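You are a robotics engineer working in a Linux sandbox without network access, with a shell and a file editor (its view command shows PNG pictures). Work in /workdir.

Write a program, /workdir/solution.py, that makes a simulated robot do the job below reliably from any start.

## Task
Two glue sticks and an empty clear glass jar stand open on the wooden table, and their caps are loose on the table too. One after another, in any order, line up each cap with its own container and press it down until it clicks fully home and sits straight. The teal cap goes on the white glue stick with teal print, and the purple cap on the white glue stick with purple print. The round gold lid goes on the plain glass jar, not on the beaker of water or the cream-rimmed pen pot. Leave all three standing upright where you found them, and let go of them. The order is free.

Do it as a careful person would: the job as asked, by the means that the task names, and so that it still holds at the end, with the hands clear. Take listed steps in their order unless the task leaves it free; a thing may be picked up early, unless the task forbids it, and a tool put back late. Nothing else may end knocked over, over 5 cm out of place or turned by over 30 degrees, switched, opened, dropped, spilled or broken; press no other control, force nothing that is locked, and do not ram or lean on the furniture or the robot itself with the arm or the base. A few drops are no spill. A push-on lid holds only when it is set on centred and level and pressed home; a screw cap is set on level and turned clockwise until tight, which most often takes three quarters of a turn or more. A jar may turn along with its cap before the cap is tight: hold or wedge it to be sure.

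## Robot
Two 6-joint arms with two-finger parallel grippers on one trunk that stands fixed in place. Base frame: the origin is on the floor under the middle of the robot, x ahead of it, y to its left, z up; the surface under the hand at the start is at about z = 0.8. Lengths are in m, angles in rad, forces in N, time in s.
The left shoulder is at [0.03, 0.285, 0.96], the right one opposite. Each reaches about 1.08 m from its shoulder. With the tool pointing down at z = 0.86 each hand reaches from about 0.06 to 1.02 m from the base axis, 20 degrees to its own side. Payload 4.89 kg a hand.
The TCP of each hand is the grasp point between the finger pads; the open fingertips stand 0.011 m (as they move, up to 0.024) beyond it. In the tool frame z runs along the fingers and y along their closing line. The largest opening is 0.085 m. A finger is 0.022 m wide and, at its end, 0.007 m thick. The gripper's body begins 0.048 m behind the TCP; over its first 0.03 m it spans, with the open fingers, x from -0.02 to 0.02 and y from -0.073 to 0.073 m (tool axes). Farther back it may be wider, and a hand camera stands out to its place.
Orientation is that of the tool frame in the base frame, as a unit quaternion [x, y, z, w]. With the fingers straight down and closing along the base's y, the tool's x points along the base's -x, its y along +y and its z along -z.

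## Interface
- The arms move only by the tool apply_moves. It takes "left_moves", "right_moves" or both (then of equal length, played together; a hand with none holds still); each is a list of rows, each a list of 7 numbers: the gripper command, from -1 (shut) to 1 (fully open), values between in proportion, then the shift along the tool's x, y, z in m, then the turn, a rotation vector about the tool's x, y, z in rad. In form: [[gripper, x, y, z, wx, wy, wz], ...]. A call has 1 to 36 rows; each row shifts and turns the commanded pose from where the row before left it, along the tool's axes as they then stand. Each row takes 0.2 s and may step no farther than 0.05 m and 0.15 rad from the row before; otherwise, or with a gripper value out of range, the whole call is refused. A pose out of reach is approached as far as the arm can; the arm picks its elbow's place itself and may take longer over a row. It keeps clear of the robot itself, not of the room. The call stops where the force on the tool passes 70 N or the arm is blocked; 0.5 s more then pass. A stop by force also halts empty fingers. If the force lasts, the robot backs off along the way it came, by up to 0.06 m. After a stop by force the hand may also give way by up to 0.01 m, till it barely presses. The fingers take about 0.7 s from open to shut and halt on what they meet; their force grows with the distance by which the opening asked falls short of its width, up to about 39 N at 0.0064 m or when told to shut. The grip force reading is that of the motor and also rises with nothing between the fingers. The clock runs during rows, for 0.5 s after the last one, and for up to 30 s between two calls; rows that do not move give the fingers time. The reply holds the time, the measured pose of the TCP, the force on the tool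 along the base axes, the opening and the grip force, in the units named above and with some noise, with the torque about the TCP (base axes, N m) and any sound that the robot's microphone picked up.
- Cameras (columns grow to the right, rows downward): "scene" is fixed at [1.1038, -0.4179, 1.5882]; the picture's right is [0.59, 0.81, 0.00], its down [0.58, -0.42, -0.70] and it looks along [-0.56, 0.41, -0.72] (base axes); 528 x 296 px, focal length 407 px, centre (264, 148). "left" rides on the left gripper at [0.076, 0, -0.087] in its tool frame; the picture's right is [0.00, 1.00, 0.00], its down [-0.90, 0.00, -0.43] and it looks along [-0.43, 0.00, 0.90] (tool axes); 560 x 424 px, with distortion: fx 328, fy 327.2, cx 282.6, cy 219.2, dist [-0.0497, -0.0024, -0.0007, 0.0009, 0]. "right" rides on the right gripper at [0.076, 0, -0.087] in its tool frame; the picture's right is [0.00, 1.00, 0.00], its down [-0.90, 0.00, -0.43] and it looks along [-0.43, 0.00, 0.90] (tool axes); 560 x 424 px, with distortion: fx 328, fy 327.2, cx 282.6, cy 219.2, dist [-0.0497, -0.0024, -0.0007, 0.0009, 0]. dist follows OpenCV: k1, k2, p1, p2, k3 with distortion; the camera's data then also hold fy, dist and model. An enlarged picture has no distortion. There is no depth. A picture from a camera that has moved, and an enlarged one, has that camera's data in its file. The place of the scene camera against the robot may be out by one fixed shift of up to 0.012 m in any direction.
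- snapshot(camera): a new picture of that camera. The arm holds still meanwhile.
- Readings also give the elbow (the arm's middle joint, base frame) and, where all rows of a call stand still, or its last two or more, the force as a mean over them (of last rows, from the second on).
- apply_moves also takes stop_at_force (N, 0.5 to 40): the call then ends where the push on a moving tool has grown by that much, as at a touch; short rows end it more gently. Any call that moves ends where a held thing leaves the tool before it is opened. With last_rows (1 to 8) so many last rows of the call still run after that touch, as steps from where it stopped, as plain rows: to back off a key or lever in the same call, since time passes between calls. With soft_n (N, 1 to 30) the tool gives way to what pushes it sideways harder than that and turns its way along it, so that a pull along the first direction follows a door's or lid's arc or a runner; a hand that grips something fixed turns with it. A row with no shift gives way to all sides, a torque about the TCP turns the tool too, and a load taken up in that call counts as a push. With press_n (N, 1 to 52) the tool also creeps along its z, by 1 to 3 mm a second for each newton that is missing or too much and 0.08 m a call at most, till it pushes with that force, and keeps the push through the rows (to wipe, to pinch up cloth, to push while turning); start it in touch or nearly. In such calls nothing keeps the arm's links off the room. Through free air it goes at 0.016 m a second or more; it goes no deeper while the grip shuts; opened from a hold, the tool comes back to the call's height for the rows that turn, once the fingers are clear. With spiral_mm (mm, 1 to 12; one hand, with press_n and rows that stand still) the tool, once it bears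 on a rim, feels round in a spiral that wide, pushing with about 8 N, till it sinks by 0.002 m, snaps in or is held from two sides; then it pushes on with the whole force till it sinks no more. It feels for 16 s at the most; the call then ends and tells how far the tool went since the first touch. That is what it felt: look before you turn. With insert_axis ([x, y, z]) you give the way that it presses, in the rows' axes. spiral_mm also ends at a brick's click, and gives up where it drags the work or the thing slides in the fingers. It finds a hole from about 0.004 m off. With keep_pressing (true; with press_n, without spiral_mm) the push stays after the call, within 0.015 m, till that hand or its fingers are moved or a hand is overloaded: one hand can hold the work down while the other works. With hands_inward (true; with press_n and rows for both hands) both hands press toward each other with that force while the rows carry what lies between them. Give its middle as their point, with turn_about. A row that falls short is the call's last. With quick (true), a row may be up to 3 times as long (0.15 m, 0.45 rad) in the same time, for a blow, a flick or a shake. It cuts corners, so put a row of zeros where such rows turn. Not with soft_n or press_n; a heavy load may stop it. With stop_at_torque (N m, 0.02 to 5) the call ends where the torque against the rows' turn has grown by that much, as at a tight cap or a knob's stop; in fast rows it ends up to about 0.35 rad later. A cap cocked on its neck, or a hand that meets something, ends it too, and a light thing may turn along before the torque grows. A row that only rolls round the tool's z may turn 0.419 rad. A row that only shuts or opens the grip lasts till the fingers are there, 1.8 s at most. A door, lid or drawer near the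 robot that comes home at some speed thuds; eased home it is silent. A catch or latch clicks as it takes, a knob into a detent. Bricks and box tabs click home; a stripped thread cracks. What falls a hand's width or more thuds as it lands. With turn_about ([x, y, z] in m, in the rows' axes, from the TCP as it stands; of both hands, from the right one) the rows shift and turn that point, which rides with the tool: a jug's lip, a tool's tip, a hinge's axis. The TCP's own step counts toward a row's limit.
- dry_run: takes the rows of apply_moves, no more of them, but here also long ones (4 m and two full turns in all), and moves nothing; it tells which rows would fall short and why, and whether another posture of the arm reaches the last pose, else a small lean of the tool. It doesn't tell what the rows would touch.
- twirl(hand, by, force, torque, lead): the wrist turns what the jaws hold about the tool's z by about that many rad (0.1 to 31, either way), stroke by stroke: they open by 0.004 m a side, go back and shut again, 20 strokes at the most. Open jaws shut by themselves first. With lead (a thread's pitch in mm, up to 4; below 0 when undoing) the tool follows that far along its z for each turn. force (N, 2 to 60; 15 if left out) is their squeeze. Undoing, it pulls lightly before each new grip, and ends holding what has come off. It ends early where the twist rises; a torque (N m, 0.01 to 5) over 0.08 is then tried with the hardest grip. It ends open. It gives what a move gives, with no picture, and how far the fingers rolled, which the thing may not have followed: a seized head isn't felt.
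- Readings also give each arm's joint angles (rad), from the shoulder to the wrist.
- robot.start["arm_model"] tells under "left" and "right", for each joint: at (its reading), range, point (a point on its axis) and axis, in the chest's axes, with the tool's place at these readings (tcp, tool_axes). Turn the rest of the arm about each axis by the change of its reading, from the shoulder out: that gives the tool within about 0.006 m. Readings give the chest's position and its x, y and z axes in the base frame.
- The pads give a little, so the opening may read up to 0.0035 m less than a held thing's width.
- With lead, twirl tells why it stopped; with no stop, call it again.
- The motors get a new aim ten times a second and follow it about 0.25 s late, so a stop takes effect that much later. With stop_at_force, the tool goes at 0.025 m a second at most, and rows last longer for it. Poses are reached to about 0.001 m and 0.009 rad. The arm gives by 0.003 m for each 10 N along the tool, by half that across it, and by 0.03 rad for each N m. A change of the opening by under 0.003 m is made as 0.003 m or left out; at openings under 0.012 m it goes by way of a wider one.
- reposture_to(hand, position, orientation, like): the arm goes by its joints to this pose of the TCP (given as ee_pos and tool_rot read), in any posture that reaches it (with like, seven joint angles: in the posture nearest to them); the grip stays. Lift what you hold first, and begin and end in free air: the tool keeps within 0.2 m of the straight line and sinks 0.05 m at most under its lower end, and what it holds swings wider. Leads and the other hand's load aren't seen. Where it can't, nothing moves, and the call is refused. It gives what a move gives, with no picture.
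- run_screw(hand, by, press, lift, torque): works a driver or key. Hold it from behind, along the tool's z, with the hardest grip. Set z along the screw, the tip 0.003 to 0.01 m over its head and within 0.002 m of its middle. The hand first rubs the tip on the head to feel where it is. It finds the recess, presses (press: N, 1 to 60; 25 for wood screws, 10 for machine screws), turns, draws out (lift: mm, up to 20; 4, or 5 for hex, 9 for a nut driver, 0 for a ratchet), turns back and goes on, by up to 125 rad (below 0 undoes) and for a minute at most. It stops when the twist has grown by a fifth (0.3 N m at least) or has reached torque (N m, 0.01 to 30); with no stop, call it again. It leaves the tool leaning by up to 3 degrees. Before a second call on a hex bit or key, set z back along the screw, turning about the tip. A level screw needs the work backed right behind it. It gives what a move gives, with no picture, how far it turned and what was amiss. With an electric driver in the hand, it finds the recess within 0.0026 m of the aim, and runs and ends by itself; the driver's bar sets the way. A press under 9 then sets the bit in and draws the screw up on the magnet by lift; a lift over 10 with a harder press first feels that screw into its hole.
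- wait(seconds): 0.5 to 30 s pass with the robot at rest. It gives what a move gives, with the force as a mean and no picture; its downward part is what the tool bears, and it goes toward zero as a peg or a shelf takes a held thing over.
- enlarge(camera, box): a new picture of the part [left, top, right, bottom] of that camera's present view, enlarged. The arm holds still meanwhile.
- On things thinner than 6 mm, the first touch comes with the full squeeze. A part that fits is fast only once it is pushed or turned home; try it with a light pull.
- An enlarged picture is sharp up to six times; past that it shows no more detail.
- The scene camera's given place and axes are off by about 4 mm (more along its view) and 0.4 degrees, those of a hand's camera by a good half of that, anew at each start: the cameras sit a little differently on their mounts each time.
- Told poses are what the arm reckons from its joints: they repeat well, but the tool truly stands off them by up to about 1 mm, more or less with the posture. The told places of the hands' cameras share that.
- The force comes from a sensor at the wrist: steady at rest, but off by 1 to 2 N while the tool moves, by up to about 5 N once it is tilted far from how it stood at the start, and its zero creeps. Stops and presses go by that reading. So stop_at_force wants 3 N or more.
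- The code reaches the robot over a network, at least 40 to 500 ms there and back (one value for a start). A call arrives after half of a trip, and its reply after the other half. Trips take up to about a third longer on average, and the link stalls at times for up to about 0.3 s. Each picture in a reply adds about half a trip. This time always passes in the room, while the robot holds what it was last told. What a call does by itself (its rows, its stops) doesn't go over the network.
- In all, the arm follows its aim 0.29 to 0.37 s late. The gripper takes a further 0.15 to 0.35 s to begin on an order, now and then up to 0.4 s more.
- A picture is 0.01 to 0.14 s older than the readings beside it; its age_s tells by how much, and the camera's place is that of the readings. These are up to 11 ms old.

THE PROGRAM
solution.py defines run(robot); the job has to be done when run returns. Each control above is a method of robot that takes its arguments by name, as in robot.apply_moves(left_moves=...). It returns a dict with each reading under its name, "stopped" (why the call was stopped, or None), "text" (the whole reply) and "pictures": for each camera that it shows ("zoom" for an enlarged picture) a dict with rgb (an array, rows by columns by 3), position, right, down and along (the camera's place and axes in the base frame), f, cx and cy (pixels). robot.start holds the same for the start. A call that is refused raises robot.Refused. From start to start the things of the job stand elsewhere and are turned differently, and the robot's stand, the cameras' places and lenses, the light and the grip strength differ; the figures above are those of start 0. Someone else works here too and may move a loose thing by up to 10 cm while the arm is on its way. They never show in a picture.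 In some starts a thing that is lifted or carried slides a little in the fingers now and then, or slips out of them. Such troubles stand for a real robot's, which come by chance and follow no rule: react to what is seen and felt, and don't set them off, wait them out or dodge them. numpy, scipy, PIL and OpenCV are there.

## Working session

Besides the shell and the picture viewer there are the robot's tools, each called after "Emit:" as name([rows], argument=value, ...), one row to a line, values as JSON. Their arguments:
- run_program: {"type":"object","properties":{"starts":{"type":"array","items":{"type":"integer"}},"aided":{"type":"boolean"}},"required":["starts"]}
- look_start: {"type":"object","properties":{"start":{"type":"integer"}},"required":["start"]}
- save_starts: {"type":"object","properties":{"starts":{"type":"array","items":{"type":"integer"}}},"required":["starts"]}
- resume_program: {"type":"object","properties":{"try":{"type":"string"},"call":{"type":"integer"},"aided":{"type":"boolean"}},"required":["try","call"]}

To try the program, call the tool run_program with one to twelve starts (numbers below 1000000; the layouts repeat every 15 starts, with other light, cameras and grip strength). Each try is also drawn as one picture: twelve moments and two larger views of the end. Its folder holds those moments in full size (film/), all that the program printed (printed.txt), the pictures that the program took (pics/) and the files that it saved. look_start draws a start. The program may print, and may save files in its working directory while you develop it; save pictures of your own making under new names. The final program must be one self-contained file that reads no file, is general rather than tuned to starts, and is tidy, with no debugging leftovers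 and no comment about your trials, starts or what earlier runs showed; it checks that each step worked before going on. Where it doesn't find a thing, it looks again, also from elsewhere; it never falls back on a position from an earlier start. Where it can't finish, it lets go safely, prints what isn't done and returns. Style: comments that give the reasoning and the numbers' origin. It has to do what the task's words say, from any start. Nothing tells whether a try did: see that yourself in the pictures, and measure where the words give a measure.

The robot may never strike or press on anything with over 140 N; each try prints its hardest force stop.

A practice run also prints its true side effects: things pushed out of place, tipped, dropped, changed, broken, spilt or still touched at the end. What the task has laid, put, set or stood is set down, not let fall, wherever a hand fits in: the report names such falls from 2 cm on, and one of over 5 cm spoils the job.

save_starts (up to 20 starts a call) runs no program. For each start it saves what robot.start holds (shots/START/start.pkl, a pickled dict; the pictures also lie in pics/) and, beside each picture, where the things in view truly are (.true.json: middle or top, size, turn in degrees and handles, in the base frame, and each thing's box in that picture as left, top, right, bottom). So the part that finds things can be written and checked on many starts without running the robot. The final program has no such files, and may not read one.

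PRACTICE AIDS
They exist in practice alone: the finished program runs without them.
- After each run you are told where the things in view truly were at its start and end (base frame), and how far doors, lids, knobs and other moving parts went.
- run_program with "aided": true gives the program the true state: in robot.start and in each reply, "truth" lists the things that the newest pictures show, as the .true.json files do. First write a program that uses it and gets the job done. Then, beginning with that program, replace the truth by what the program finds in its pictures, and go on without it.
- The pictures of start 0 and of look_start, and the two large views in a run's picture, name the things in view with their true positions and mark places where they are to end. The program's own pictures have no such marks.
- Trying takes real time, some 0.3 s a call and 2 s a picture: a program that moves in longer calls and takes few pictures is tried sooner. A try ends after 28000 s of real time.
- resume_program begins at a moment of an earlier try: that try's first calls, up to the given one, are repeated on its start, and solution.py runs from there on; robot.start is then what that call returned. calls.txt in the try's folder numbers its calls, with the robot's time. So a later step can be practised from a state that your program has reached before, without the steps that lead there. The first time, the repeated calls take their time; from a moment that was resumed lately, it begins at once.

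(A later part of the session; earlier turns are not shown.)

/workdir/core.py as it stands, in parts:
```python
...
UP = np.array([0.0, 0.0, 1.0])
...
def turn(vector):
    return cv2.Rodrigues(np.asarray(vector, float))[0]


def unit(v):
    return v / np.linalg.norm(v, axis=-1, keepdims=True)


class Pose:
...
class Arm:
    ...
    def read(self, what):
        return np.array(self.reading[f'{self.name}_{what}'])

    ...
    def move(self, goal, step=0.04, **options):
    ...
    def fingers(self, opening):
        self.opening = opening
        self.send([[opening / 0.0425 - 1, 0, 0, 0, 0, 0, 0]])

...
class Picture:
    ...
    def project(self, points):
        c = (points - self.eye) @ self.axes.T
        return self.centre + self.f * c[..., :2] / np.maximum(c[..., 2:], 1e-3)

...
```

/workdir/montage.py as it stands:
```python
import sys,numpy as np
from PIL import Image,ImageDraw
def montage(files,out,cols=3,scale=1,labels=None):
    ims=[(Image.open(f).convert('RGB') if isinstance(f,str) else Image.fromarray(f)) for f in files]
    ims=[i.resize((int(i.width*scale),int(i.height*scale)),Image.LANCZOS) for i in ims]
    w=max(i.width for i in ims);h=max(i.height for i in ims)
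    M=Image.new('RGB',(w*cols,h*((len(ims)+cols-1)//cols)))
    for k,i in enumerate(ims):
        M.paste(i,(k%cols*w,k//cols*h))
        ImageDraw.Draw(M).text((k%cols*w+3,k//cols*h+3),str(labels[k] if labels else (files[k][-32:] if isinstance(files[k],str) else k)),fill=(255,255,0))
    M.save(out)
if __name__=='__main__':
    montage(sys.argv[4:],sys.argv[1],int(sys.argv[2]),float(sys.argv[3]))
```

View /workdir/v/a.png

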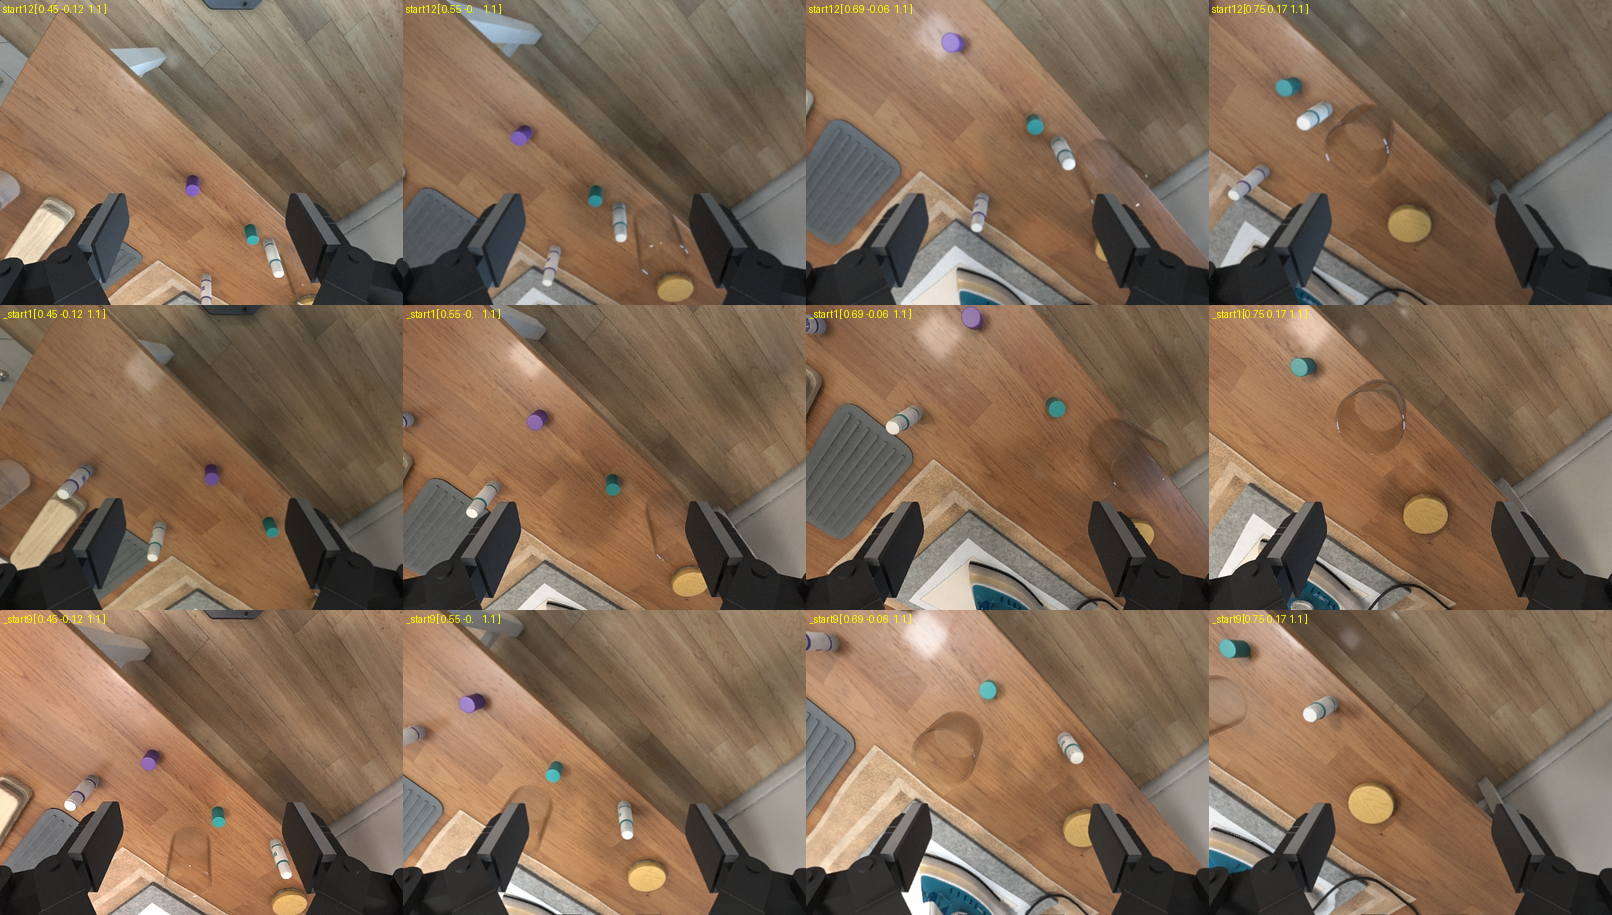

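```bash
cd /workdir; python3 - <<'E'
import pickle,glob
from montage import montage
ims=[];lab=[]
for f in ['runs/010_start12']+sorted(glob.glob('runs/011*')):
    DB,T=pickle.load(open(f+'/db.pkl','rb'))
    for d in DB:
        if d['tag']=='close' and d['name']=='button jar' and len(ims)<12: ims.append(d['rgb']); lab.append(f[-7:]+str(d['tcp'].round(2)))
montage(ims,'v/a.png',4,.72,lab)
E
```

```text
(no output)
```

View /workdir/v/a.png

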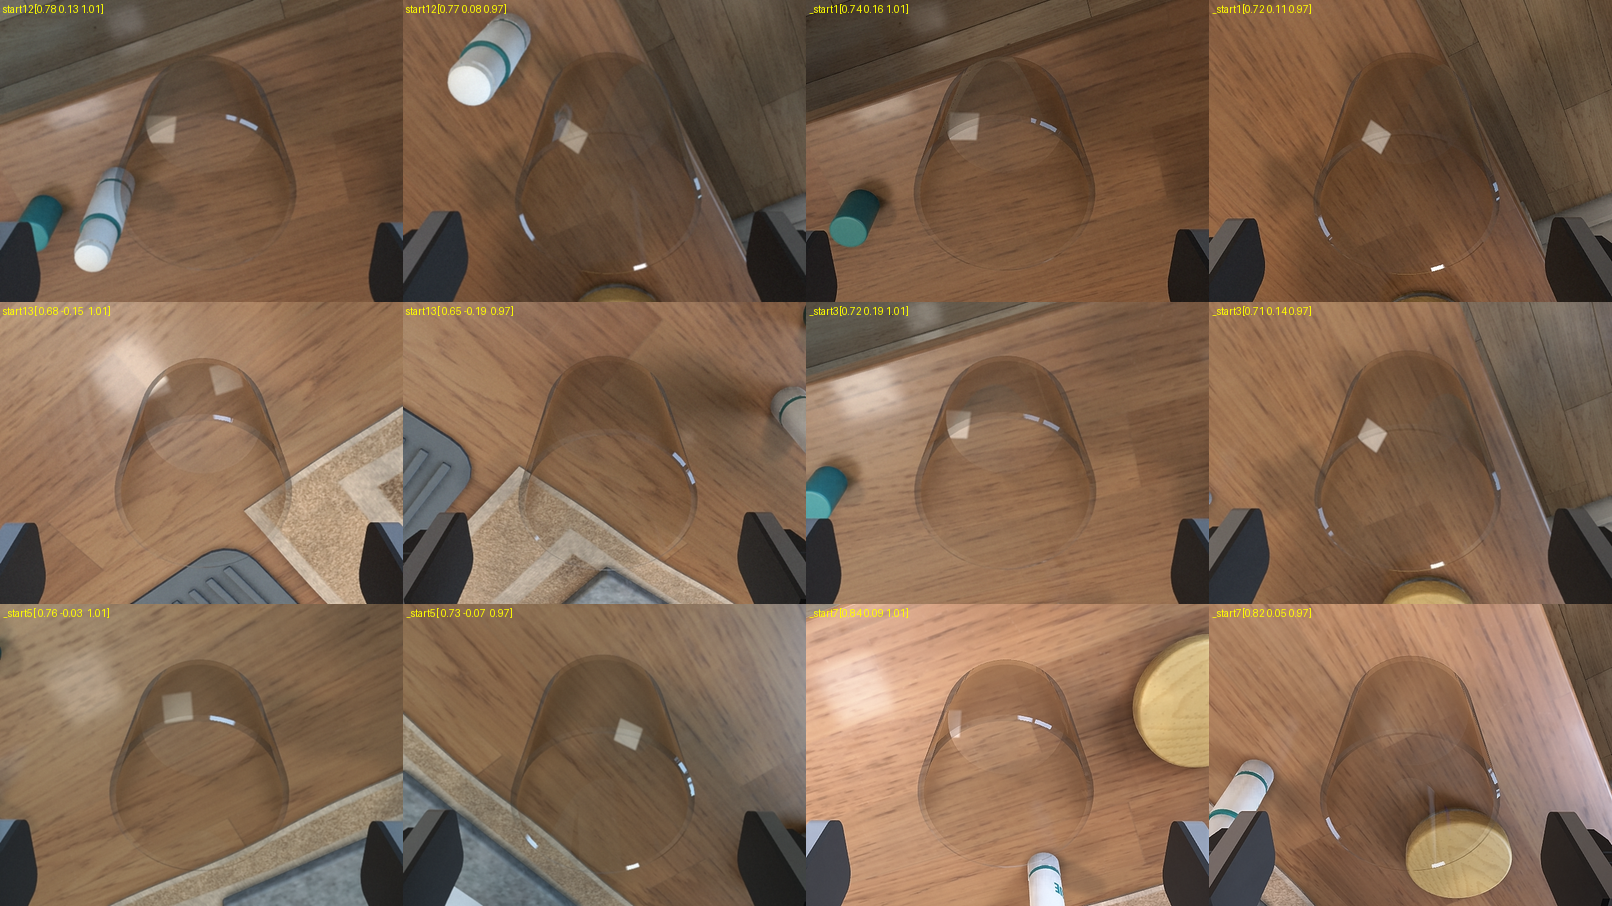

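```bash
cd /workdir; cat > vis.py <<'E'
from scipy.optimize import least_squares


def outline(shape, foot, axis, eye):
    """shape rows: (kind, z, r, extra, count). Returns points, tangents, fillets, feature index"""
    foot = np.asarray(foot, float)[..., None, :]
    across = eye - foot
    across = across - (across @ axis)[..., None] * axis
    away = np.linalg.norm(across, axis=-1)
    u = across / away[..., None]
    v = np.cross(axis, u)
    P, T, F, K = [], [], [], []
    for k, (kind, z, r, extra, count) in enumerate(shape):
        graze = np.arccos(np.minimum(r / away, 1.0))
        s = (np.arange(count) + 0.5) / count * 2 - 1
        if kind == 'side':
            phi = graze * np.sign(s)
            h = z + (extra - z) * np.abs(s)
        else:
            phi = {'near': graze * s, 'far': np.pi + (np.pi - graze) * s, 'all': np.pi * s + 0 * graze}[kind]
            h = np.full(count, z)
        c, sn = np.cos(phi)[..., None], np.sin(phi)[..., None]
        P.append(foot + h[:, None] * axis + r * (c * u + sn * v))
        T.append(np.sign(sn) * axis if kind == 'side' else (c * v - sn * u))
        F.append(np.full(count, 0 if kind == 'side' else extra)); K.append(np.full(count, k))
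    return np.concatenate(P, -2), np.concatenate(T, -2), np.concatenate(F), np.concatenate(K)


def contour(pic, shape, foot, axis=UP):
    P, T, F, K = outline(shape, foot, axis, pic.eye)
    px = pic.project(P)
    t = unit(pic.project(P + 1e-4 * T) - px + 1e-12)
    n = np.stack([-t[..., 1], t[..., 0]], -1)
    scale = pic.f / np.maximum((P - pic.eye) @ pic.axes[2], 1e-3)
    return px + n * (F * scale)[..., None], n, scale, K


def sample(image, px):
    px = px.astype(np.float32)
    return cv2.remap(image, px.reshape(-1, px.shape[-2], 2), None, cv2.INTER_LINEAR).reshape(*px.shape[:-1], -1)


def logim(pic):
    if not hasattr(pic, 'log'):
        pic.log = cv2.GaussianBlur(np.log(pic.rgb.astype(np.float32) + 25), (0, 0), 0.8)
    return pic.log


def edges(pic, px, n, reach):
    steps = np.arange(-reach - 1, reach + 1.01, 0.5)
    t = np.stack([n[:, 1], -n[:, 0]], -1)
    line = px[:, None] + steps[:, None] * n[:, None]
    prof = sum(sample(logim(pic), line + k * t[:, None]) for k in (-3, -1.5, 0, 1.5, 3)) / 5
    slope = np.linalg.norm(prof[:, 2:] - prof[:, :-2], axis=-1)
    steps = steps[1:-1]
    peak = (slope[:, 1:-1] >= slope[:, :-2]) & (slope[:, 1:-1] > slope[:, 2:])
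    i = np.argmax(peak * slope[:, 1:-1] * np.exp(-(steps[1:-1] / reach) ** 2), 1) + 1
    a, b, c = (slope[np.arange(len(i)), i + k] for k in (-1, 0, 1))
    shift = steps[i] + 0.25 * (a - c) / np.minimum(a - 2 * b + c, -1e-6)
    h, w = pic.rgb.shape[:2]
    ok = peak.any(1) & (px > reach + 4).all(1) & (px < np.array([w, h]) - reach - 5).all(1)
    return shift, b * ok


def field(pic, sigma=1.0):
    if not hasattr(pic, 'fields'): pic.fields = {}
    if sigma not in pic.fields:
        L = logim(pic)
        gx, gy = cv2.Sobel(L, -1, 1, 0) / 8, cv2.Sobel(L, -1, 0, 1) / 8
        J = cv2.GaussianBlur(np.stack([(gx * gx - gy * gy).sum(-1), 2 * (gx * gy).sum(-1), (gx * gx + gy * gy).sum(-1)], -1), (0, 0), 0.7)
        z = J[..., :2] / (J[..., 2:] + 3 * np.median(J[..., 2]))
        pic.fields[sigma] = cv2.GaussianBlur(z, (0, 0), sigma) - cv2.GaussianBlur(z, (0, 0), 3 * sigma + 5)
    return pic.fields[sigma]


def match(pic, shape, feet, axis=UP, sigma=1.0):
    px, n, _, _ = contour(pic, shape, feet, axis)
    z = sample(field(pic, sigma), px)
    return (z[..., 0] * (n[..., 0] ** 2 - n[..., 1] ** 2) + z[..., 1] * 2 * n[..., 0] * n[..., 1]).mean(-1)
E
cat > dev.py <<'E'
import glob,sys
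exec(open('/workdir/core.py').read()); exec(open('/workdir/vis.py').read())
from montage import montage
RUNS=['runs/010_start12']+sorted(glob.glob('runs/011*'))
def load():
    return {f:pickle.load(open(f+'/db.pkl','rb')) for f in RUNS}
def mm(rows): return [(k,z/1000,r/1000,e/1000,c) for k,z,r,e,c in rows]
SH={'glue stick':mm([('near',0,12.5,0,12),('side',1,12.5,61,40),('near',12,12.5,0,14),('near',15,12.5,0,14),('near',59,12.5,0,18),('near',62,10.5,0,18),('side',63,10.5,82,16),('far',87.5,9.25,0,20)]),
'glue stick cap':mm([('near',0,12.5,0,30),('side',1,12.5,33,30),('far',34,11.5,1,36)]),
'lid':mm([('near',10.5,42.5,0,40),('side',11,42.5,22,10),('far',22.5,40,2.5,60)]),
'button jar':mm([('near',0,42.5,0,30),('side',3,42.5,103,50),('all',104,42.5,0,60),('all',104,39.5,0,60)])}
def draw(pic,shape,foot,axis=UP,im=None,col=(255,0,0),k=2):
    if im is None: im=cv2.resize(pic.rgb,None,fx=k,fy=k,interpolation=cv2.INTER_CUBIC)
    px,n,_,_=contour(pic,shape,foot,axis)
    for p in px:
        if abs(p).max()<5000: cv2.circle(im,tuple(int(v) for v in ((p+.5)*k-.5)*16),16,col,-1,cv2.LINE_AA,4)
    return im
def coarse(pic,shape,foot,span=.005,step=.0005):
    g=np.arange(-span,span+1e-6,step); G=np.stack([*np.meshgrid(g,g),np.zeros((len(g),len(g)))],-1).reshape(-1,3)+foot
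    s=match(pic,shape,G,sigma=1.5); return G[s.argmax()],s.max()
E
cat > g1.py <<'E'
exec(open('dev.py').read())
D=load(); ims=[]
for name,shape in SH.items():
    V=[]
    for f,(DB,T) in D.items():
        for d in DB:
            if d['tag']=='close' and d['name']==name:
                pic=Picture(d); foot,s=coarse(pic,shape,np.r_[d['P'][:2],.8]); V.append([pic,foot,s,np.r_[d['P'][:2],.8]])
    print(name,len(V),'score',np.percentile([v[2] for v in V],[0,50,100]).round(2),'err',np.abs([v[1]-v[3] for v in V]).max())
    free=[(i,1) for i,s in enumerate(shape) if s[0]!='side' and i>0]+[(i,2) for i,s in enumerate(shape) if s[2]<shape[1][2]-.002 and name!='lid']
    def mk(g):
        sh=[list(s) for s in shape]
        for (i,j),x in zip(free,g): sh[i][j]+=x/1000
        return sh
    g=np.zeros(len(free))
    for reach in(9,6,4,3,3):
        obs=[]
        for pic,foot,_,_ in V:
            px,n,sc,K=contour(pic,mk(g),foot); sh,w=edges(pic,px,n,reach); obs.append((px+sh[:,None]*n,n,np.minimum(w/.03,1)))
        def res(x):
            sh=mk(x[:len(g)]); return np.concatenate([w*((contour(v[0],sh,v[1]+x[len(g)+3*i:][:3]/1000)[0]-q)*n).sum(1) for i,(v,(q,n,w)) in enumerate(zip(V,obs))]+[x[:len(g)]*.1])
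        r=least_squares(res,np.r_[g,np.zeros(3*len(V))],loss='cauchy',f_scale=reach/5,max_nfev=6)
        g=r.x[:len(g)]
        for i,v in enumerate(V): v[1]=v[1]+r.x[len(g)+3*i:][:3]/1000
    R=r.fun[:-len(g)].reshape(len(V),-1)
    for k,s in enumerate(mk(g)): print('  ',s[0],np.round(np.array(s[1:4])*1000,2),'res med',np.median(R[:,K==k]).round(2),'mad',np.median(np.abs(R[:,K==k])).round(2),'str',np.median([o[2][K==k] for o in obs]).round(2))
    E=np.array([v[1]-v[3] for v in V])*1000; print('  pos err mean',E.mean(0).round(2),'sd',E.std(0).round(2))
    ims+=[draw(v[0],mk(g),v[1])[:,200:-200] for v in (V[1],V[6])]
montage(ims,'v/a.png',4,.6)
E
time python3 g1.py
```

```text
glue stick 28 score [0.25 0.35 0.43] err 0.00449999999999999
   near [ 0.  12.5  0. ] res med -0.1 mad 0.35 str 1.0
   side [ 1.  12.5 61. ] res med -0.14 mad 0.38 str 1.0
   near [16.88 12.5   0.  ] res med -0.02 mad 0.34 str 1.0
   near [16.88 12.5   0.  ] res med -0.02 mad 0.34 str 1.0
   near [59.95 12.5   0.  ] res med 0.04 mad 0.17 str 1.0
   near [62.32 10.5   0.  ] res med 0.03 mad 0.14 str 1.0
   side [63.  10.5 82. ] res med 0.1 mad 0.21 str 1.0
   far [87.04  9.23  0.  ] res med -0.02 mad 0.18 str 1.0
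  pos err mean [ 1.97  0.65 -5.81] sd [1.86 2.46 1.65]
glue stick cap 28 score [0.35 0.52 0.58] err 0.0030000000000000027
   near [ 0.  12.5  0. ] res med -0.0 mad 0.18 str 1.0
   side [ 1.  12.5 33. ] res med -0.03 mad 0.22 str 1.0
   far [33.66 11.5   1.  ] res med 0.0 mad 0.18 str 1.0
  pos err mean [ 0.2   0.7  -1.39] sd [1.51 1.61 1.76]
lid 14 score [0.18 0.42 0.51] err 0.0034999999999999476
   near [10.5 42.5  0. ] res med 0.03 mad 0.16 str 1.0
   side [11.  42.5 22. ] res med -0.12 mad 0.14 str 1.0
   far [22.42 40.    2.5 ] res med -0.02 mad 0.12 str 1.0
  pos err mean [-0.38 -0.19 -1.2 ] sd [1.56 1.39 2.66]
button jar 14 score [0.18 0.22 0.29] err 0.0024999999999999467
   near [ 0.  42.5  0. ] res med 0.05 mad 0.26 str 1.0
   side [  3.   42.5 103. ] res med -0.01 mad 0.15 str 1.0
   all [99.43 42.5   0.  ] res med -0.02 mad 0.28 str 1.0
   all [99.33 39.45  0.  ] res med -0.01 mad 0.21 str 1.0
  pos err mean [-0.32 -0.24  3.02] sd [1.63 1.33 2.81]
real	0m44.360s
user	0m53.875s
sys	0m0.337s
```

View /workdir/v/a.png

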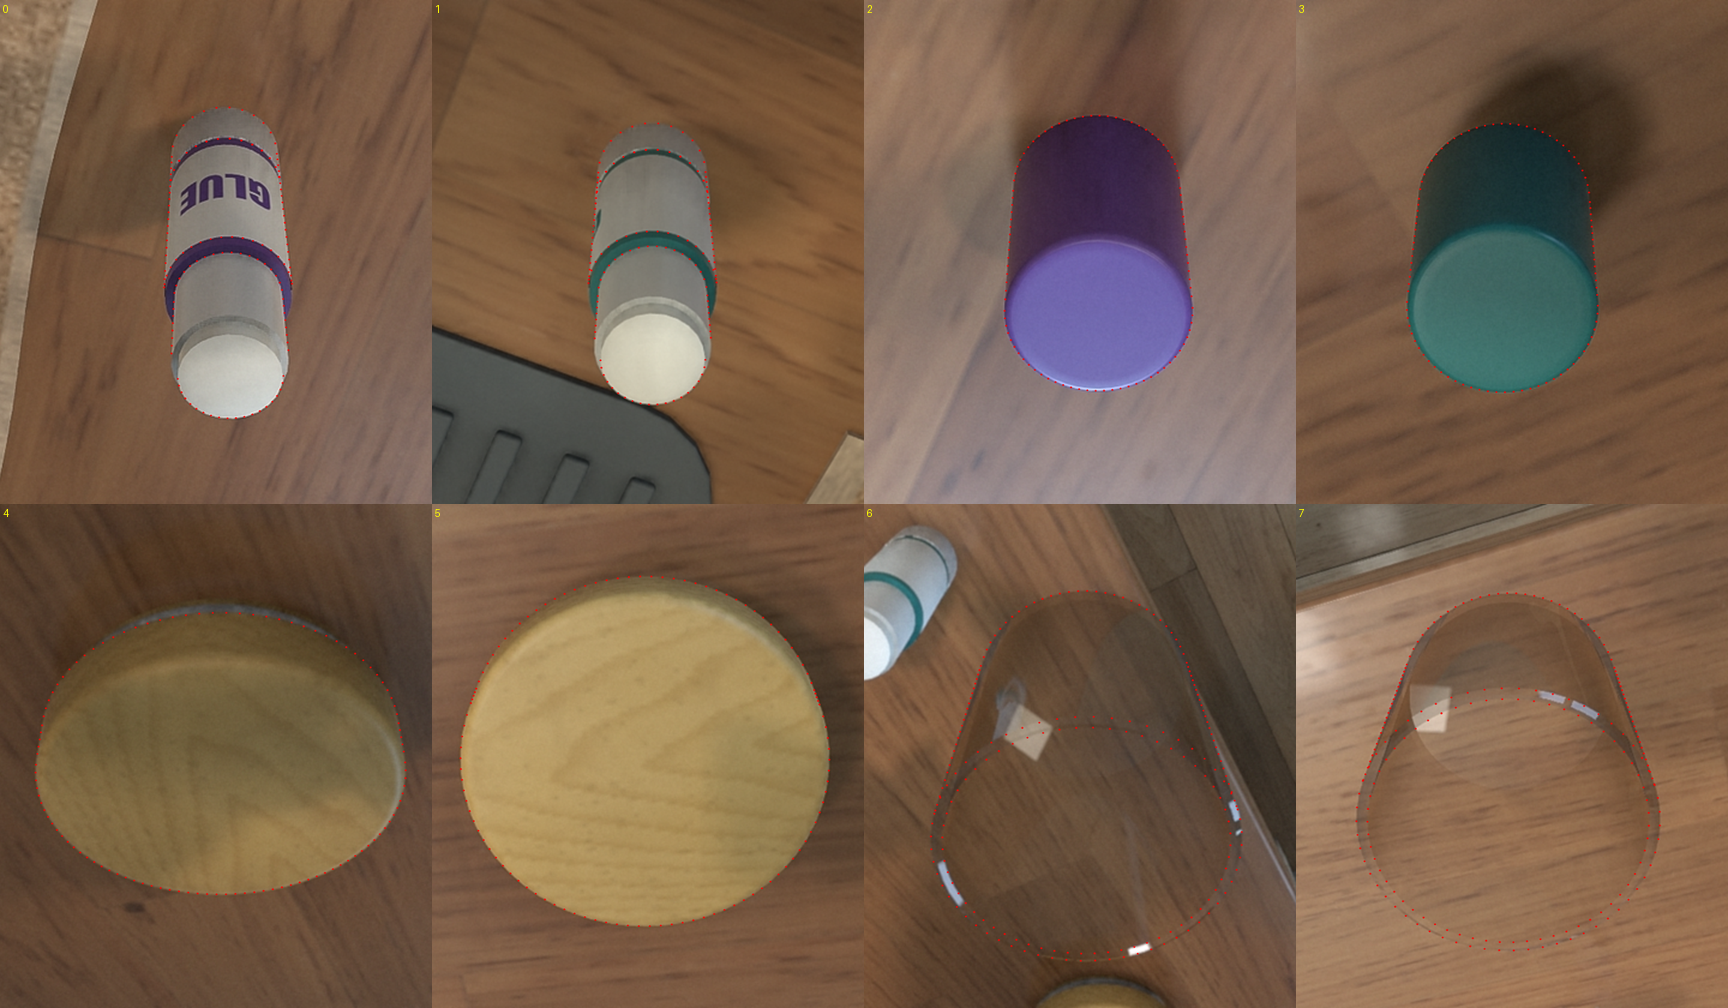

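```bash
cd /workdir; cat > g2.py <<'E'
exec(open('dev.py').read())
import copy
D=load()
SH={'glue stick':mm([('near',0,12.25,0,12),('side',1,12.25,13,8),('side',21,12.25,58,30),('near',16.5,12.3,0,14),('near',19.5,12.3,0,14),('near',59,12.3,0,18),('near',61.5,10.3,0,18),('side',63,10.3,81,16),('far',86.5,9.1,0,20)]),
'glue stick cap':mm([('near',0,12.5,0,30),('side',1,12.5,33,30),('far',33.7,11.5,1,36)]),
'lid':mm([('near',10.5,42.5,0,40),('side',11,42.5,22,10),('far',22.5,40,2.5,60)]),
'button jar':mm([('near',3,42.5,0,30),('side',8,42.5,101,50),('all',103,42.5,0,60),('all',103,39.5,0,60)])}
free=[(n,i,j) for n,sh in SH.items() for i,s in enumerate(sh) for j in(1,2) if not(s[0]=='side' and j==1)]
def mk(n,g):
    sh=[list(s) for s in SH[n]]
    for (m,i,j),x in zip(free,g):
        if m==n: sh[i][j]+=x/1000
    return sh
V=[];cams={};objs={}
for f,(DB,T) in D.items():
    for d in DB:
        if d['tag']=='close':
            pic=Picture(d); P=np.r_[d['P'][:2],.8]; foot,s=coarse(pic,SH[d['name']],P)
            V.append(dict(pic=pic,n=d['name'],P=P,c=cams.setdefault((f,d['arm']),len(cams)),o=objs.setdefault((f,d['arm'],tuple(P)),len(objs)),start=foot,R=Pose(P,d['yaw'],d['lean']).R,lean=d['lean']))
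G=len(free);NC=len(cams)*6;NO=len(objs)*2; N=G+NC+NO+3*len(V); x=np.zeros(N)
def idx(v,i): return np.r_[[k for k,fr in enumerate(free) if fr[0]==v['n']],G+6*v['c']+np.arange(6),G+NC+2*v['o']+np.arange(2),G+NC+NO+3*i+np.arange(3)].astype(int)
def con(v,i,x):
    c=x[G+6*v['c']:][:6]; p=copy.copy(v['pic']); p.eye=p.eye+v['R']@c[:3]/1000+x[G+NC+NO+3*i:][:3]/1000; p.axes=p.axes@turn(v['R']@c[3:]/1000).T
    return contour(p,mk(v['n'],x[:G]),v['P']+np.r_[x[G+NC+2*v['o']:][:2],0]/1000)
prior=np.r_[np.full(G,2.),np.tile([2,2,2,4,4,4],len(cams)),np.full(NO,.6),np.full(3*len(V),.3)]
for it,reach in enumerate((5,5,4,3,3,3,3,3)):
    H=np.diag(1/prior**2); b=-x/prior**2; RS={}
    for i,v in enumerate(V):
        px,n,sc,K=contour(v['pic'],SH[v['n']],v['start']) if it==0 else con(v,i,x)
        sh,w=edges(v['pic'],px,n,reach); q=px+sh[:,None]*n
        r=lambda x:((con(v,i,x)[0]-q)*n).sum(1)
        r0=r(x); I=idx(v,i); J=np.stack([(r(x+.01*(np.arange(N)==k))-r0)/.01 for k in I],1)
        W=np.minimum(w/.03,1)/(1+(sh/(reach/4))**2)/1.**2
        H[np.ix_(I,I)]+=J.T@(J*W[:,None]); b[I]-=J.T@(W*r0)
        for k in set(K): RS.setdefault((v['n'],k),[]).extend(sh[K==k])
    x+=np.linalg.solve(H,b)
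for n in SH:
    for k,s in enumerate(mk(n,x[:G])): print(n,s[0],np.round(np.array(s[1:4])*1000,2),'mad',np.median(np.abs(RS[n,k])).round(2))
C=x[G:G+NC].reshape(-1,6); print('cam sd',C.std(0).round(2),'mean',C.mean(0).round(2)); print('obj',x[G+NC:G+NC+NO].std().round(2),'view',x[G+NC+NO:].reshape(-1,3).std(0).round(2))
E
time python3 g2.py
```

```text
glue stick near [ 0.22 12.53  0.  ] mad 0.11
glue stick side [ 1.   12.56 13.  ] mad 0.14
glue stick side [21.   12.27 58.  ] mad 0.12
glue stick near [16.03 12.22  0.  ] mad 0.3
glue stick near [19.4  12.34  0.  ] mad 0.23
glue stick near [58.28 12.12  0.  ] mad 0.13
glue stick near [60.78 10.23  0.  ] mad 0.1
glue stick side [63.   10.26 81.  ] mad 0.14
glue stick far [85.2   9.06  0.  ] mad 0.11
glue stick cap near [-0.77 12.46  0.  ] mad 0.1
glue stick cap side [ 1.   12.47 33.  ] mad 0.21
glue stick cap far [32.94 11.45  1.  ] mad 0.12
lid near [ 9.97 42.43  0.  ] mad 0.22
lid side [11.  42.5 22. ] mad 0.15
lid far [21.83 40.01  2.5 ] mad 0.12
button jar near [ 3.1 42.3  0. ] mad 0.16
button jar side [  8.    42.35 101.  ] mad 0.24
button jar all [103.51  42.37   0.  ] mad 0.43
button jar all [103.53  39.33   0.  ] mad 0.32
cam sd [1.62 1.19 1.87 2.76 1.6  1.47] mean [-0.55 -0.12 -0.49 -0.59  2.74  0.79]
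obj 0.45 view [0.11 0.1  0.19]
real	0m8.684s
user	0m8.052s
sys	0m0.755s
```

```bash
cd /workdir; cat > g3.py <<'E'
exec(open('dev.py').read())
D=load(); S={}
def chroma(pic):
    L=logim(pic); c=np.stack([2*L[...,1]-L[...,0]-L[...,2],L[...,2]-L[...,0],L.mean(-1)],-1); return c,np.median(c[::4,::4].reshape(-1,3),0)
for f,(DB,T) in D.items():
    caps=sorted([t for t in T if t['name']=='glue stick cap'],key=lambda t:t['centre'][0])
    for d in DB:
        if d['tag'] not in('survey','tile','near','close'): continue
        pic=Picture(d); c,med=chroma(pic); tag='tile' if d['tag']=='tile' else 'close' if d['tag']=='close' else 'hand'
        S.setdefault((tag,'median'),[]).append(med)
        for t in T:
            P=np.array(t['centre']); n=t['name']
            if n=='glue stick cap': n='purple' if t is caps[0] else 'teal'
            if n not in('purple','teal','lid','glue stick','wooden clapper'): continue
            u=unit((pic.eye-P)*[1,1,0]); Q={n:P}
            if n=='glue stick': Q={n:P+u*.012+UP*-.015}
            for n,P in Q.items():
                px=pic.project(P); h,w=c.shape[:2]
                if not(5<px[0]<w-5 and 5<px[1]<(h-5 if tag!='hand' else 265)): continue
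                if tag=='close' and np.linalg.norm(P-d['P'])>.03: continue
                S.setdefault((tag,n),[]).append(c[int(px[1]+.5),int(px[0]+.5)]-med)
for k in sorted(S): print(k,len(S[k]),*[np.percentile(np.array(S[k])[:,j],[0,10,50,90,100]).round(2) for j in range(3)])
E
python3 g3.py
```

```text
('close', 'glue stick') 28 [-0.03 -0.    0.02  0.05  0.06] [-0.05  0.14  0.37  0.52  0.55] [-0.12 -0.07  0.21  0.33  0.42]
('close', 'lid') 14 [0.2  0.21 0.23 0.25 0.25] [-0.08 -0.06 -0.02  0.02  0.05] [0.1  0.15 0.29 0.35 0.37]
('close', 'median') 84 [-0.11 -0.07 -0.02  0.02  0.05] [-0.59 -0.55 -0.45 -0.27 -0.13] [4.49 4.61 4.8  5.07 5.41]
('close', 'purple') 14 [-0.78 -0.75 -0.69 -0.58 -0.44] [0.31 0.55 0.77 0.8  0.82] [-0.74 -0.11  0.08  0.15  0.17]
('close', 'teal') 14 [0.43 0.47 0.71 0.77 0.83] [0.77 0.79 1.27 1.37 1.45] [-0.65 -0.12  0.01  0.09  0.1 ]
('hand', 'glue stick') 61 [-0.07 -0.03 -0.    0.02  0.12] [0.07 0.19 0.33 0.47 0.61] [0.02 0.1  0.27 0.5  0.64]
('hand', 'lid') 16 [0.2  0.2  0.23 0.25 0.26] [-0.3  -0.26 -0.13 -0.06  0.  ] [0.13 0.2  0.28 0.37 0.4 ]
('hand', 'median') 84 [-0.05 -0.03  0.01  0.04  0.05] [-0.52 -0.44 -0.34 -0.19 -0.08] [4.67 4.79 4.96 5.07 5.18]
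('hand', 'purple') 45 [-0.8  -0.77 -0.7  -0.51 -0.43] [0.36 0.46 0.57 0.72 0.78] [-0.19 -0.06  0.12  0.3   0.45]
('hand', 'teal') 42 [0.33 0.42 0.6  0.77 0.8 ] [0.62 0.79 0.98 1.18 1.27] [-0.52 -0.36  0.1   0.32  0.43]
('hand', 'wooden clapper') 7 [0.04 0.04 0.06 0.07 0.08] [0.02 0.06 0.13 0.16 0.18] [0.38 0.38 0.45 0.53 0.56]
('tile', 'glue stick') 22 [-0.13 -0.11 -0.03  0.02  0.03] [-0.33  0.02  0.18  0.44  0.59] [-0.36 -0.27 -0.07  0.09  0.27]
('tile', 'lid') 9 [0.15 0.15 0.19 0.21 0.22] [-0.31 -0.28 -0.22 -0.16 -0.08] [0.11 0.13 0.2  0.29 0.33]
('tile', 'median') 28 [-0.04 -0.02  0.    0.06  0.08] [-0.39 -0.36 -0.12  0.04  0.08] [4.64 4.72 4.88 5.03 5.13]
('tile', 'purple') 16 [-0.84 -0.81 -0.74 -0.1  -0.08] [-0.46 -0.26  0.38  0.68  0.7 ] [-0.76 -0.7  -0.45 -0.13 -0.03]
('tile', 'teal') 14 [-0.04  0.04  0.49  0.64  0.69] [0.04 0.15 0.7  0.91 0.96] [-0.75 -0.68 -0.51  0.29  0.5 ]
('tile', 'wooden clapper') 6 [0.03 0.03 0.04 0.05 0.05] [-0.17 -0.16 -0.    0.17  0.24] [0.08 0.13 0.29 0.4  0.45]
```

```bash
cd /workdir; cat > g4.py <<'E'
exec(open('dev.py').read())
import time
from scipy.ndimage import maximum_filter
D=load()
def ramp(x,a,b): return np.clip((x-a)/(b-a),0,1)
def tints(pic):
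    if not hasattr(pic,'t'):
        L=logim(pic); c=np.stack([2*L[...,1]-L[...,0]-L[...,2],L[...,2]-L[...,0],L.mean(-1)],-1); c-=np.median(c[::4,::4].reshape(-1,3),0); g,b,l=c[...,0],c[...,1],c[...,2]
        pic.t={'purple':ramp(-g,.08,.4)*ramp(b,0,.2),'teal':ramp(g,.08,.35)*ramp(b,.2,.45),'gold':ramp(g,.07,.17)*ramp(-b,-.3,-.12),'white':ramp(b,0,.25)*ramp(l,-.3,.1)}
    return pic.t
def mask(pic,d):
    m=np.ones(pic.rgb.shape[:2],np.float32)
    if 'dist' in d:
        for poly in([(0,424),(0,345),(90,330),(150,262),(185,262),(180,330),(140,424)],[(560,424),(560,345),(475,330),(415,262),(385,262),(388,330),(425,424)]): cv2.fillPoly(m,[np.array(poly)],0)
    return m
JAR=mm([('near',3.9,42.3,0,14),('side',8,42.3,101,24),('all',104.2,42.3,0,24)])
def ring(r,z,n=8): a=np.arange(n)*2*np.pi/n; return np.c_[r*np.cos(a),r*np.sin(a),np.full(n,z)]
def ev(pic,name,F):
    t=tints(pic); at=lambda m,P: sample(m,pic.project(P))[...,0]
    if name=='jar': return match(pic,JAR,F,sigma=SIG)*5
    if name=='lid': return at(t['gold'],F[:,None]+np.r_[ring(.032,.02),ring(.012,.02,3)]).mean(1)-at(t['gold'],F[:,None]+ring(.066,.014)).mean(1)
    col=name.split()[0]
    if 'cap' in name:
        disc=ring(1,0)[:,:2]@pic.axes[:2]; C=F[:,None]+UP*.016
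        return at(t[col],C+.008*disc).mean(1)-1.5*at(t[col],C+.034*disc).mean(1)
    u=unit((pic.eye-F)*[1,1,0])[:,None]; v=np.cross(UP,u); F=F[:,None]; z=lambda *a:np.array(a)[:,None]*UP
    w=at(t['white'],F+z(.01,.03,.045,.075,.085)+u*.008).mean(1)
    o=np.minimum(at(t['white'],F+z(.01,.035,.06,.08)+v*.02).mean(1),at(t['white'],F+z(.01,.035,.06,.08)-v*.02).mean(1))
    a=np.array([-.9,-.45,0,.45,.9])[:,None]; band=at(cv2.dilate(t[col],np.ones((3,3))),F+z(.0605)+.0115*(u*np.cos(a)+v*np.sin(a))).mean(1)
    solid=at(t[col],F+z(.035,.045,.08,.085)+u*.008).mean(1)
    return np.clip(w-.5*o-solid,0,1)*(.25+1.5*np.minimum(band,.5))
SIG=float(sys.argv[1]); tags=sys.argv[2].split(',')
gx,gy=np.arange(.25,1.1,.004),np.arange(-.6,.45,.004); G=np.stack([*np.meshgrid(gx,gy,indexing='ij'),np.full((len(gx),len(gy)),.8)],-1)
for f,(DB,T) in D.items():
    pics=[(Picture(d),d) for d in DB if d['tag'] in tags]; out=f[-7:]; t0=time.time()
    for name,tn in(('jar','button jar'),('lid','lid'),('purple cap','glue stick cap'),('teal cap','glue stick cap'),('purple stick','glue stick'),('teal stick','glue stick')):
        S=np.zeros(G.shape[:2]);W=S.copy()
        for pic,d in pics:
            m=mask(pic,d); r,h={'jar':(.04,.1),'lid':(.03,.02)}.get(name,(.012,.088 if 'stick' in name else .03))
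            w=sample(m,pic.project(G.reshape(-1,1,3)[:,:]+np.r_[ring(r,0,3),ring(r,h,3)]).reshape(-1,len(gy)*6,2)).reshape(*G.shape[:2],6).mean(-1)
            k=w>.8; F=G[k]; ww=np.minimum(1,pic.f/np.linalg.norm(F-pic.eye,axis=1)/900)
            if len(F): S[k]+=ww*np.concatenate([ev(pic,name,F[i:i+8000]) for i in range(0,len(F),8000)]); W[k]+=ww
        S/=W+.7; pk=np.argwhere((S==maximum_filter(S,13))&(S>0)); pk=sorted(pk,key=lambda p:-S[tuple(p)])[:2]
        e=[min(np.linalg.norm(G[tuple(p)][:2]-t['centre'][:2]) for t in T if t['name']==tn)*1000 for p in pk]
        out+=f' |{name[:1]+name[-3:]} '+' '.join(f'{S[tuple(p)]:.2f}({x:.0f})' for p,x in zip(pk,e))
    print(out,round(time.time()-t0,1))
E
python3 g4.py 2 survey; python3 g4.py 1.5 survey,tile
```

```text
start12 |jjar 0.88(1) 0.81(695) |llid 0.64(3) 0.02(308) |pcap 0.83(5) 0.06(214) |tcap 0.85(2) 0.05(107) |pick 0.71(3) 0.20(11) |tick 0.65(1) 0.18(8) 2.6
_start1 |jjar 1.11(676) 0.85(5) |llid 0.55(16) 0.06(312) |pcap 0.81(5) 0.09(239) |tcap 0.83(4) 0.06(199) |pick 0.57(4) 0.20(1) |tick 0.74(1) 0.29(373) 2.3
start13 |jjar 1.14(3) 0.60(437) |llid 0.68(9) 0.04(321) |pcap 0.83(1) 0.11(248) |tcap 0.85(0) 0.27(453) |pick 0.37(1) 0.20(9) |tick 0.43(0) 0.22(346) 2.3
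_start3 |jjar 1.01(2) 0.85(692) |llid 0.65(12) 0.05(356) |pcap 0.82(1) 0.10(182) |tcap 0.78(3) 0.32(452) |pick 0.67(3) 0.18(7) |tick 0.56(3) 0.24(211) 2.3
_start5 |jjar 1.07(4) 0.53(565) |llid 0.67(9) 0.04(339) |pcap 0.83(1) 0.11(121) |tcap 0.85(1) 0.27(457) |pick 0.50(1) 0.16(204) |tick 0.27(1) 0.18(7) 2.3
_start7 |jjar 0.91(2) 0.76(665) |llid 0.66(9) 0.03(348) |pcap 0.83(5) 0.06(183) |tcap 0.85(1) 0.12(277) |pick 0.61(2) 0.17(10) |tick 0.55(8) 0.27(206) 2.4
_start9 |jjar 1.18(2) 1.03(488) |llid 0.72(11) 0.06(683) |pcap 0.79(1) 0.10(147) |tcap 0.85(0) 0.33(458) |pick 0.64(6) 0.20(7) |tick 0.75(1) 0.20(165) 2.5
start12 |jjar 0.75(1) 0.68(689) |llid 0.74(3) 0.02(843) |pcap 0.84(2) 0.09(171) |tcap 0.81(2) 0.04(107) |pick 0.68(4) 0.20(1) |tick 0.64(1) 0.19(10) 4.4
_start1 |jjar 0.89(5) 0.88(453) |llid 0.66(8) 0.06(312) |pcap 0.76(4) 0.07(248) |tcap 0.78(4) 0.20(387) |pick 0.50(4) 0.18(1) |tick 0.66(1) 0.28(373) 4.5
start13 |jjar 1.09(3) 0.67(417) |llid 0.76(9) 0.03(321) |pcap 0.85(3) 0.07(248) |tcap 0.69(0) 0.27(453) |pick 0.33(9) 0.21(4) |tick 0.40(0) 0.24(48) 4.2
_start3 |jjar 1.05(2) 0.64(692) |llid 0.75(12) 0.04(339) |pcap 0.87(3) 0.08(182) |tcap 0.82(4) 0.15(387) |pick 0.61(3) 0.18(8) |tick 0.49(3) 0.46(238) 4.3
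_start5 |jjar 0.93(4) 0.60(391) |llid 0.69(11) 0.04(315) |pcap 0.86(1) 0.09(121) |tcap 0.84(4) 0.27(457) |pick 0.44(1) 0.13(7) |tick 0.24(1) 0.18(371) 3.7
_start7 |jjar 0.83(5) 0.57(665) |llid 0.74(4) 0.03(667) |pcap 0.86(5) 0.10(160) |tcap 0.87(5) 0.10(281) |pick 0.62(5) 0.17(5) |tick 0.62(5) 0.27(206) 3.9
_start9 |jjar 1.05(2) 0.95(488) |llid 0.80(9) 0.04(683) |pcap 0.65(4) 0.07(147) |tcap 0.75(0) 0.33(458) |pick 0.55(6) 0.19(7) |tick 0.56(1) 0.22(415) 4.2
```

```bash
cd /workdir; cat > e5.py <<'E'
def run(robot):
    L,R=Arm(robot,'left'),Arm(robot,'right'); out=[]
    R.move(Pose([.5,-.12,1.12],np.pi/2,1.12))
    for yaw,w in((0,.085),(np.pi/2,.085),(np.pi/2,.045),(np.pi/2,.0),(-np.pi/2,.025)):
        L.opening=w; L.move(Pose([.5,.25,1.02],yaw,0)); L.fingers(w)
        r=robot.enlarge(camera='right',box=[140,110,420,320]); out.append((r['pictures']['zoom'],L.aim.p,L.aim.R,w)); print(list(r)[:6])
    pickle.dump(out,open('h.pkl','wb'))
E
cat core.py e5.py > solution.py
```

```text
(no output)
```

Emit:
run_program(starts=[0], aided=true)

```text
start 0: the program ran to its end; ended at 27 s after 16 calls; force stops 0; side effects: none; picture: runs/012_start0/film.png
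truly, at the start (base frame, m): glue stick middle [0.872, -0.08, 0.844], turned 48.0 degrees; glue stick middle [0.477, -0.325, 0.844], turned 10.0 degrees; button jar middle [0.719, -0.016, 0.852], turned 70.0 degrees; filling cup middle [0.513, -0.562, 0.847], turned 45.0 degrees; trigger middle [0.638, -0.648, 0.95], turned to -0.0 degrees (shut 0.0, open 17.0); wooden clapper middle [0.644, -0.523, 0.821], turned -42.0 degrees; glue stick cap middle [0.502, -0.177, 0.817], turned -135.0 degrees; glue stick cap middle [0.622, -0.056, 0.817], turned -135.0 degrees; silicone iron rest middle [0.764, -0.445, 0.803], turned -45.0 degrees; water sprayer middle [0.63, -0.666, 0.897], turned -115.0 degrees; lid middle [0.891, 0.127, 0.813], turned -135.0 degrees
truly, at the end (base frame, m): glue stick middle [0.872, -0.08, 0.844], turned 48.0 degrees; glue stick middle [0.477, -0.325, 0.844], turned 10.0 degrees; button jar middle [0.719, -0.016, 0.852], turned 70.0 degrees; glue stick cap middle [0.502, -0.177, 0.817], turned -135.0 degrees; glue stick cap middle [0.622, -0.056, 0.817], turned -135.0 degrees
truly, parts that move: trigger turns from 0 (shut) to 17 (open) degrees: -0 at the start, -0 to -0 on the way, -0 at the end
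['stopped', 'text', '1.96 times; it has an f, cx and cy of its own', 'truth', 'pictures']
['stopped', 'text', '1.96 times; it has an f, cx and cy of its own', 'truth', 'pictures']
['stopped', 'text', '1.96 times; it has an f, cx and cy of its own', 'truth', 'pictures']
['stopped', 'text', '1.96 times; it has an f, cx and cy of its own', 'truth', 'pictures']
['stopped', 'text', '1.96 times; it has an f, cx and cy of its own', 'truth', 'pictures']
```

```bash
cd /workdir; cat > g5.py <<'E'
exec(open('dev.py').read())
ims=[]
for d,p,R,w in pickle.load(open(sorted(glob.glob('runs/*/h.pkl'))[-1],'rb'))[:4]:
    pic=Picture(d); im=cv2.resize(pic.rgb,None,fx=2,fy=2,interpolation=cv2.INTER_CUBIC); im=(255*(im/255.)**.6).astype('u1')
    ax=0 if abs(R[0,0])>.5 else 1
    for a in np.arange(-.12,.121,.02):
        for z in np.arange(-.16,.041,.02):
            q=np.zeros(3); q[ax]=a; q[2]=z; u=(pic.project(p+R@q)+.5)*2
            cv2.circle(im,tuple(int(v) for v in u),3 if abs(a)<1e-6 or abs(z)<1e-6 else 2,(255,0,0) if abs(a)<1e-6 or abs(z)<1e-6 else (0,255,0),-1)
    ims.append(im[::-1,::-1][:,150:-150].copy())
montage(ims,'v/a.png',2,.75)
E
python3 g5.py
```

```text
(no output)
```

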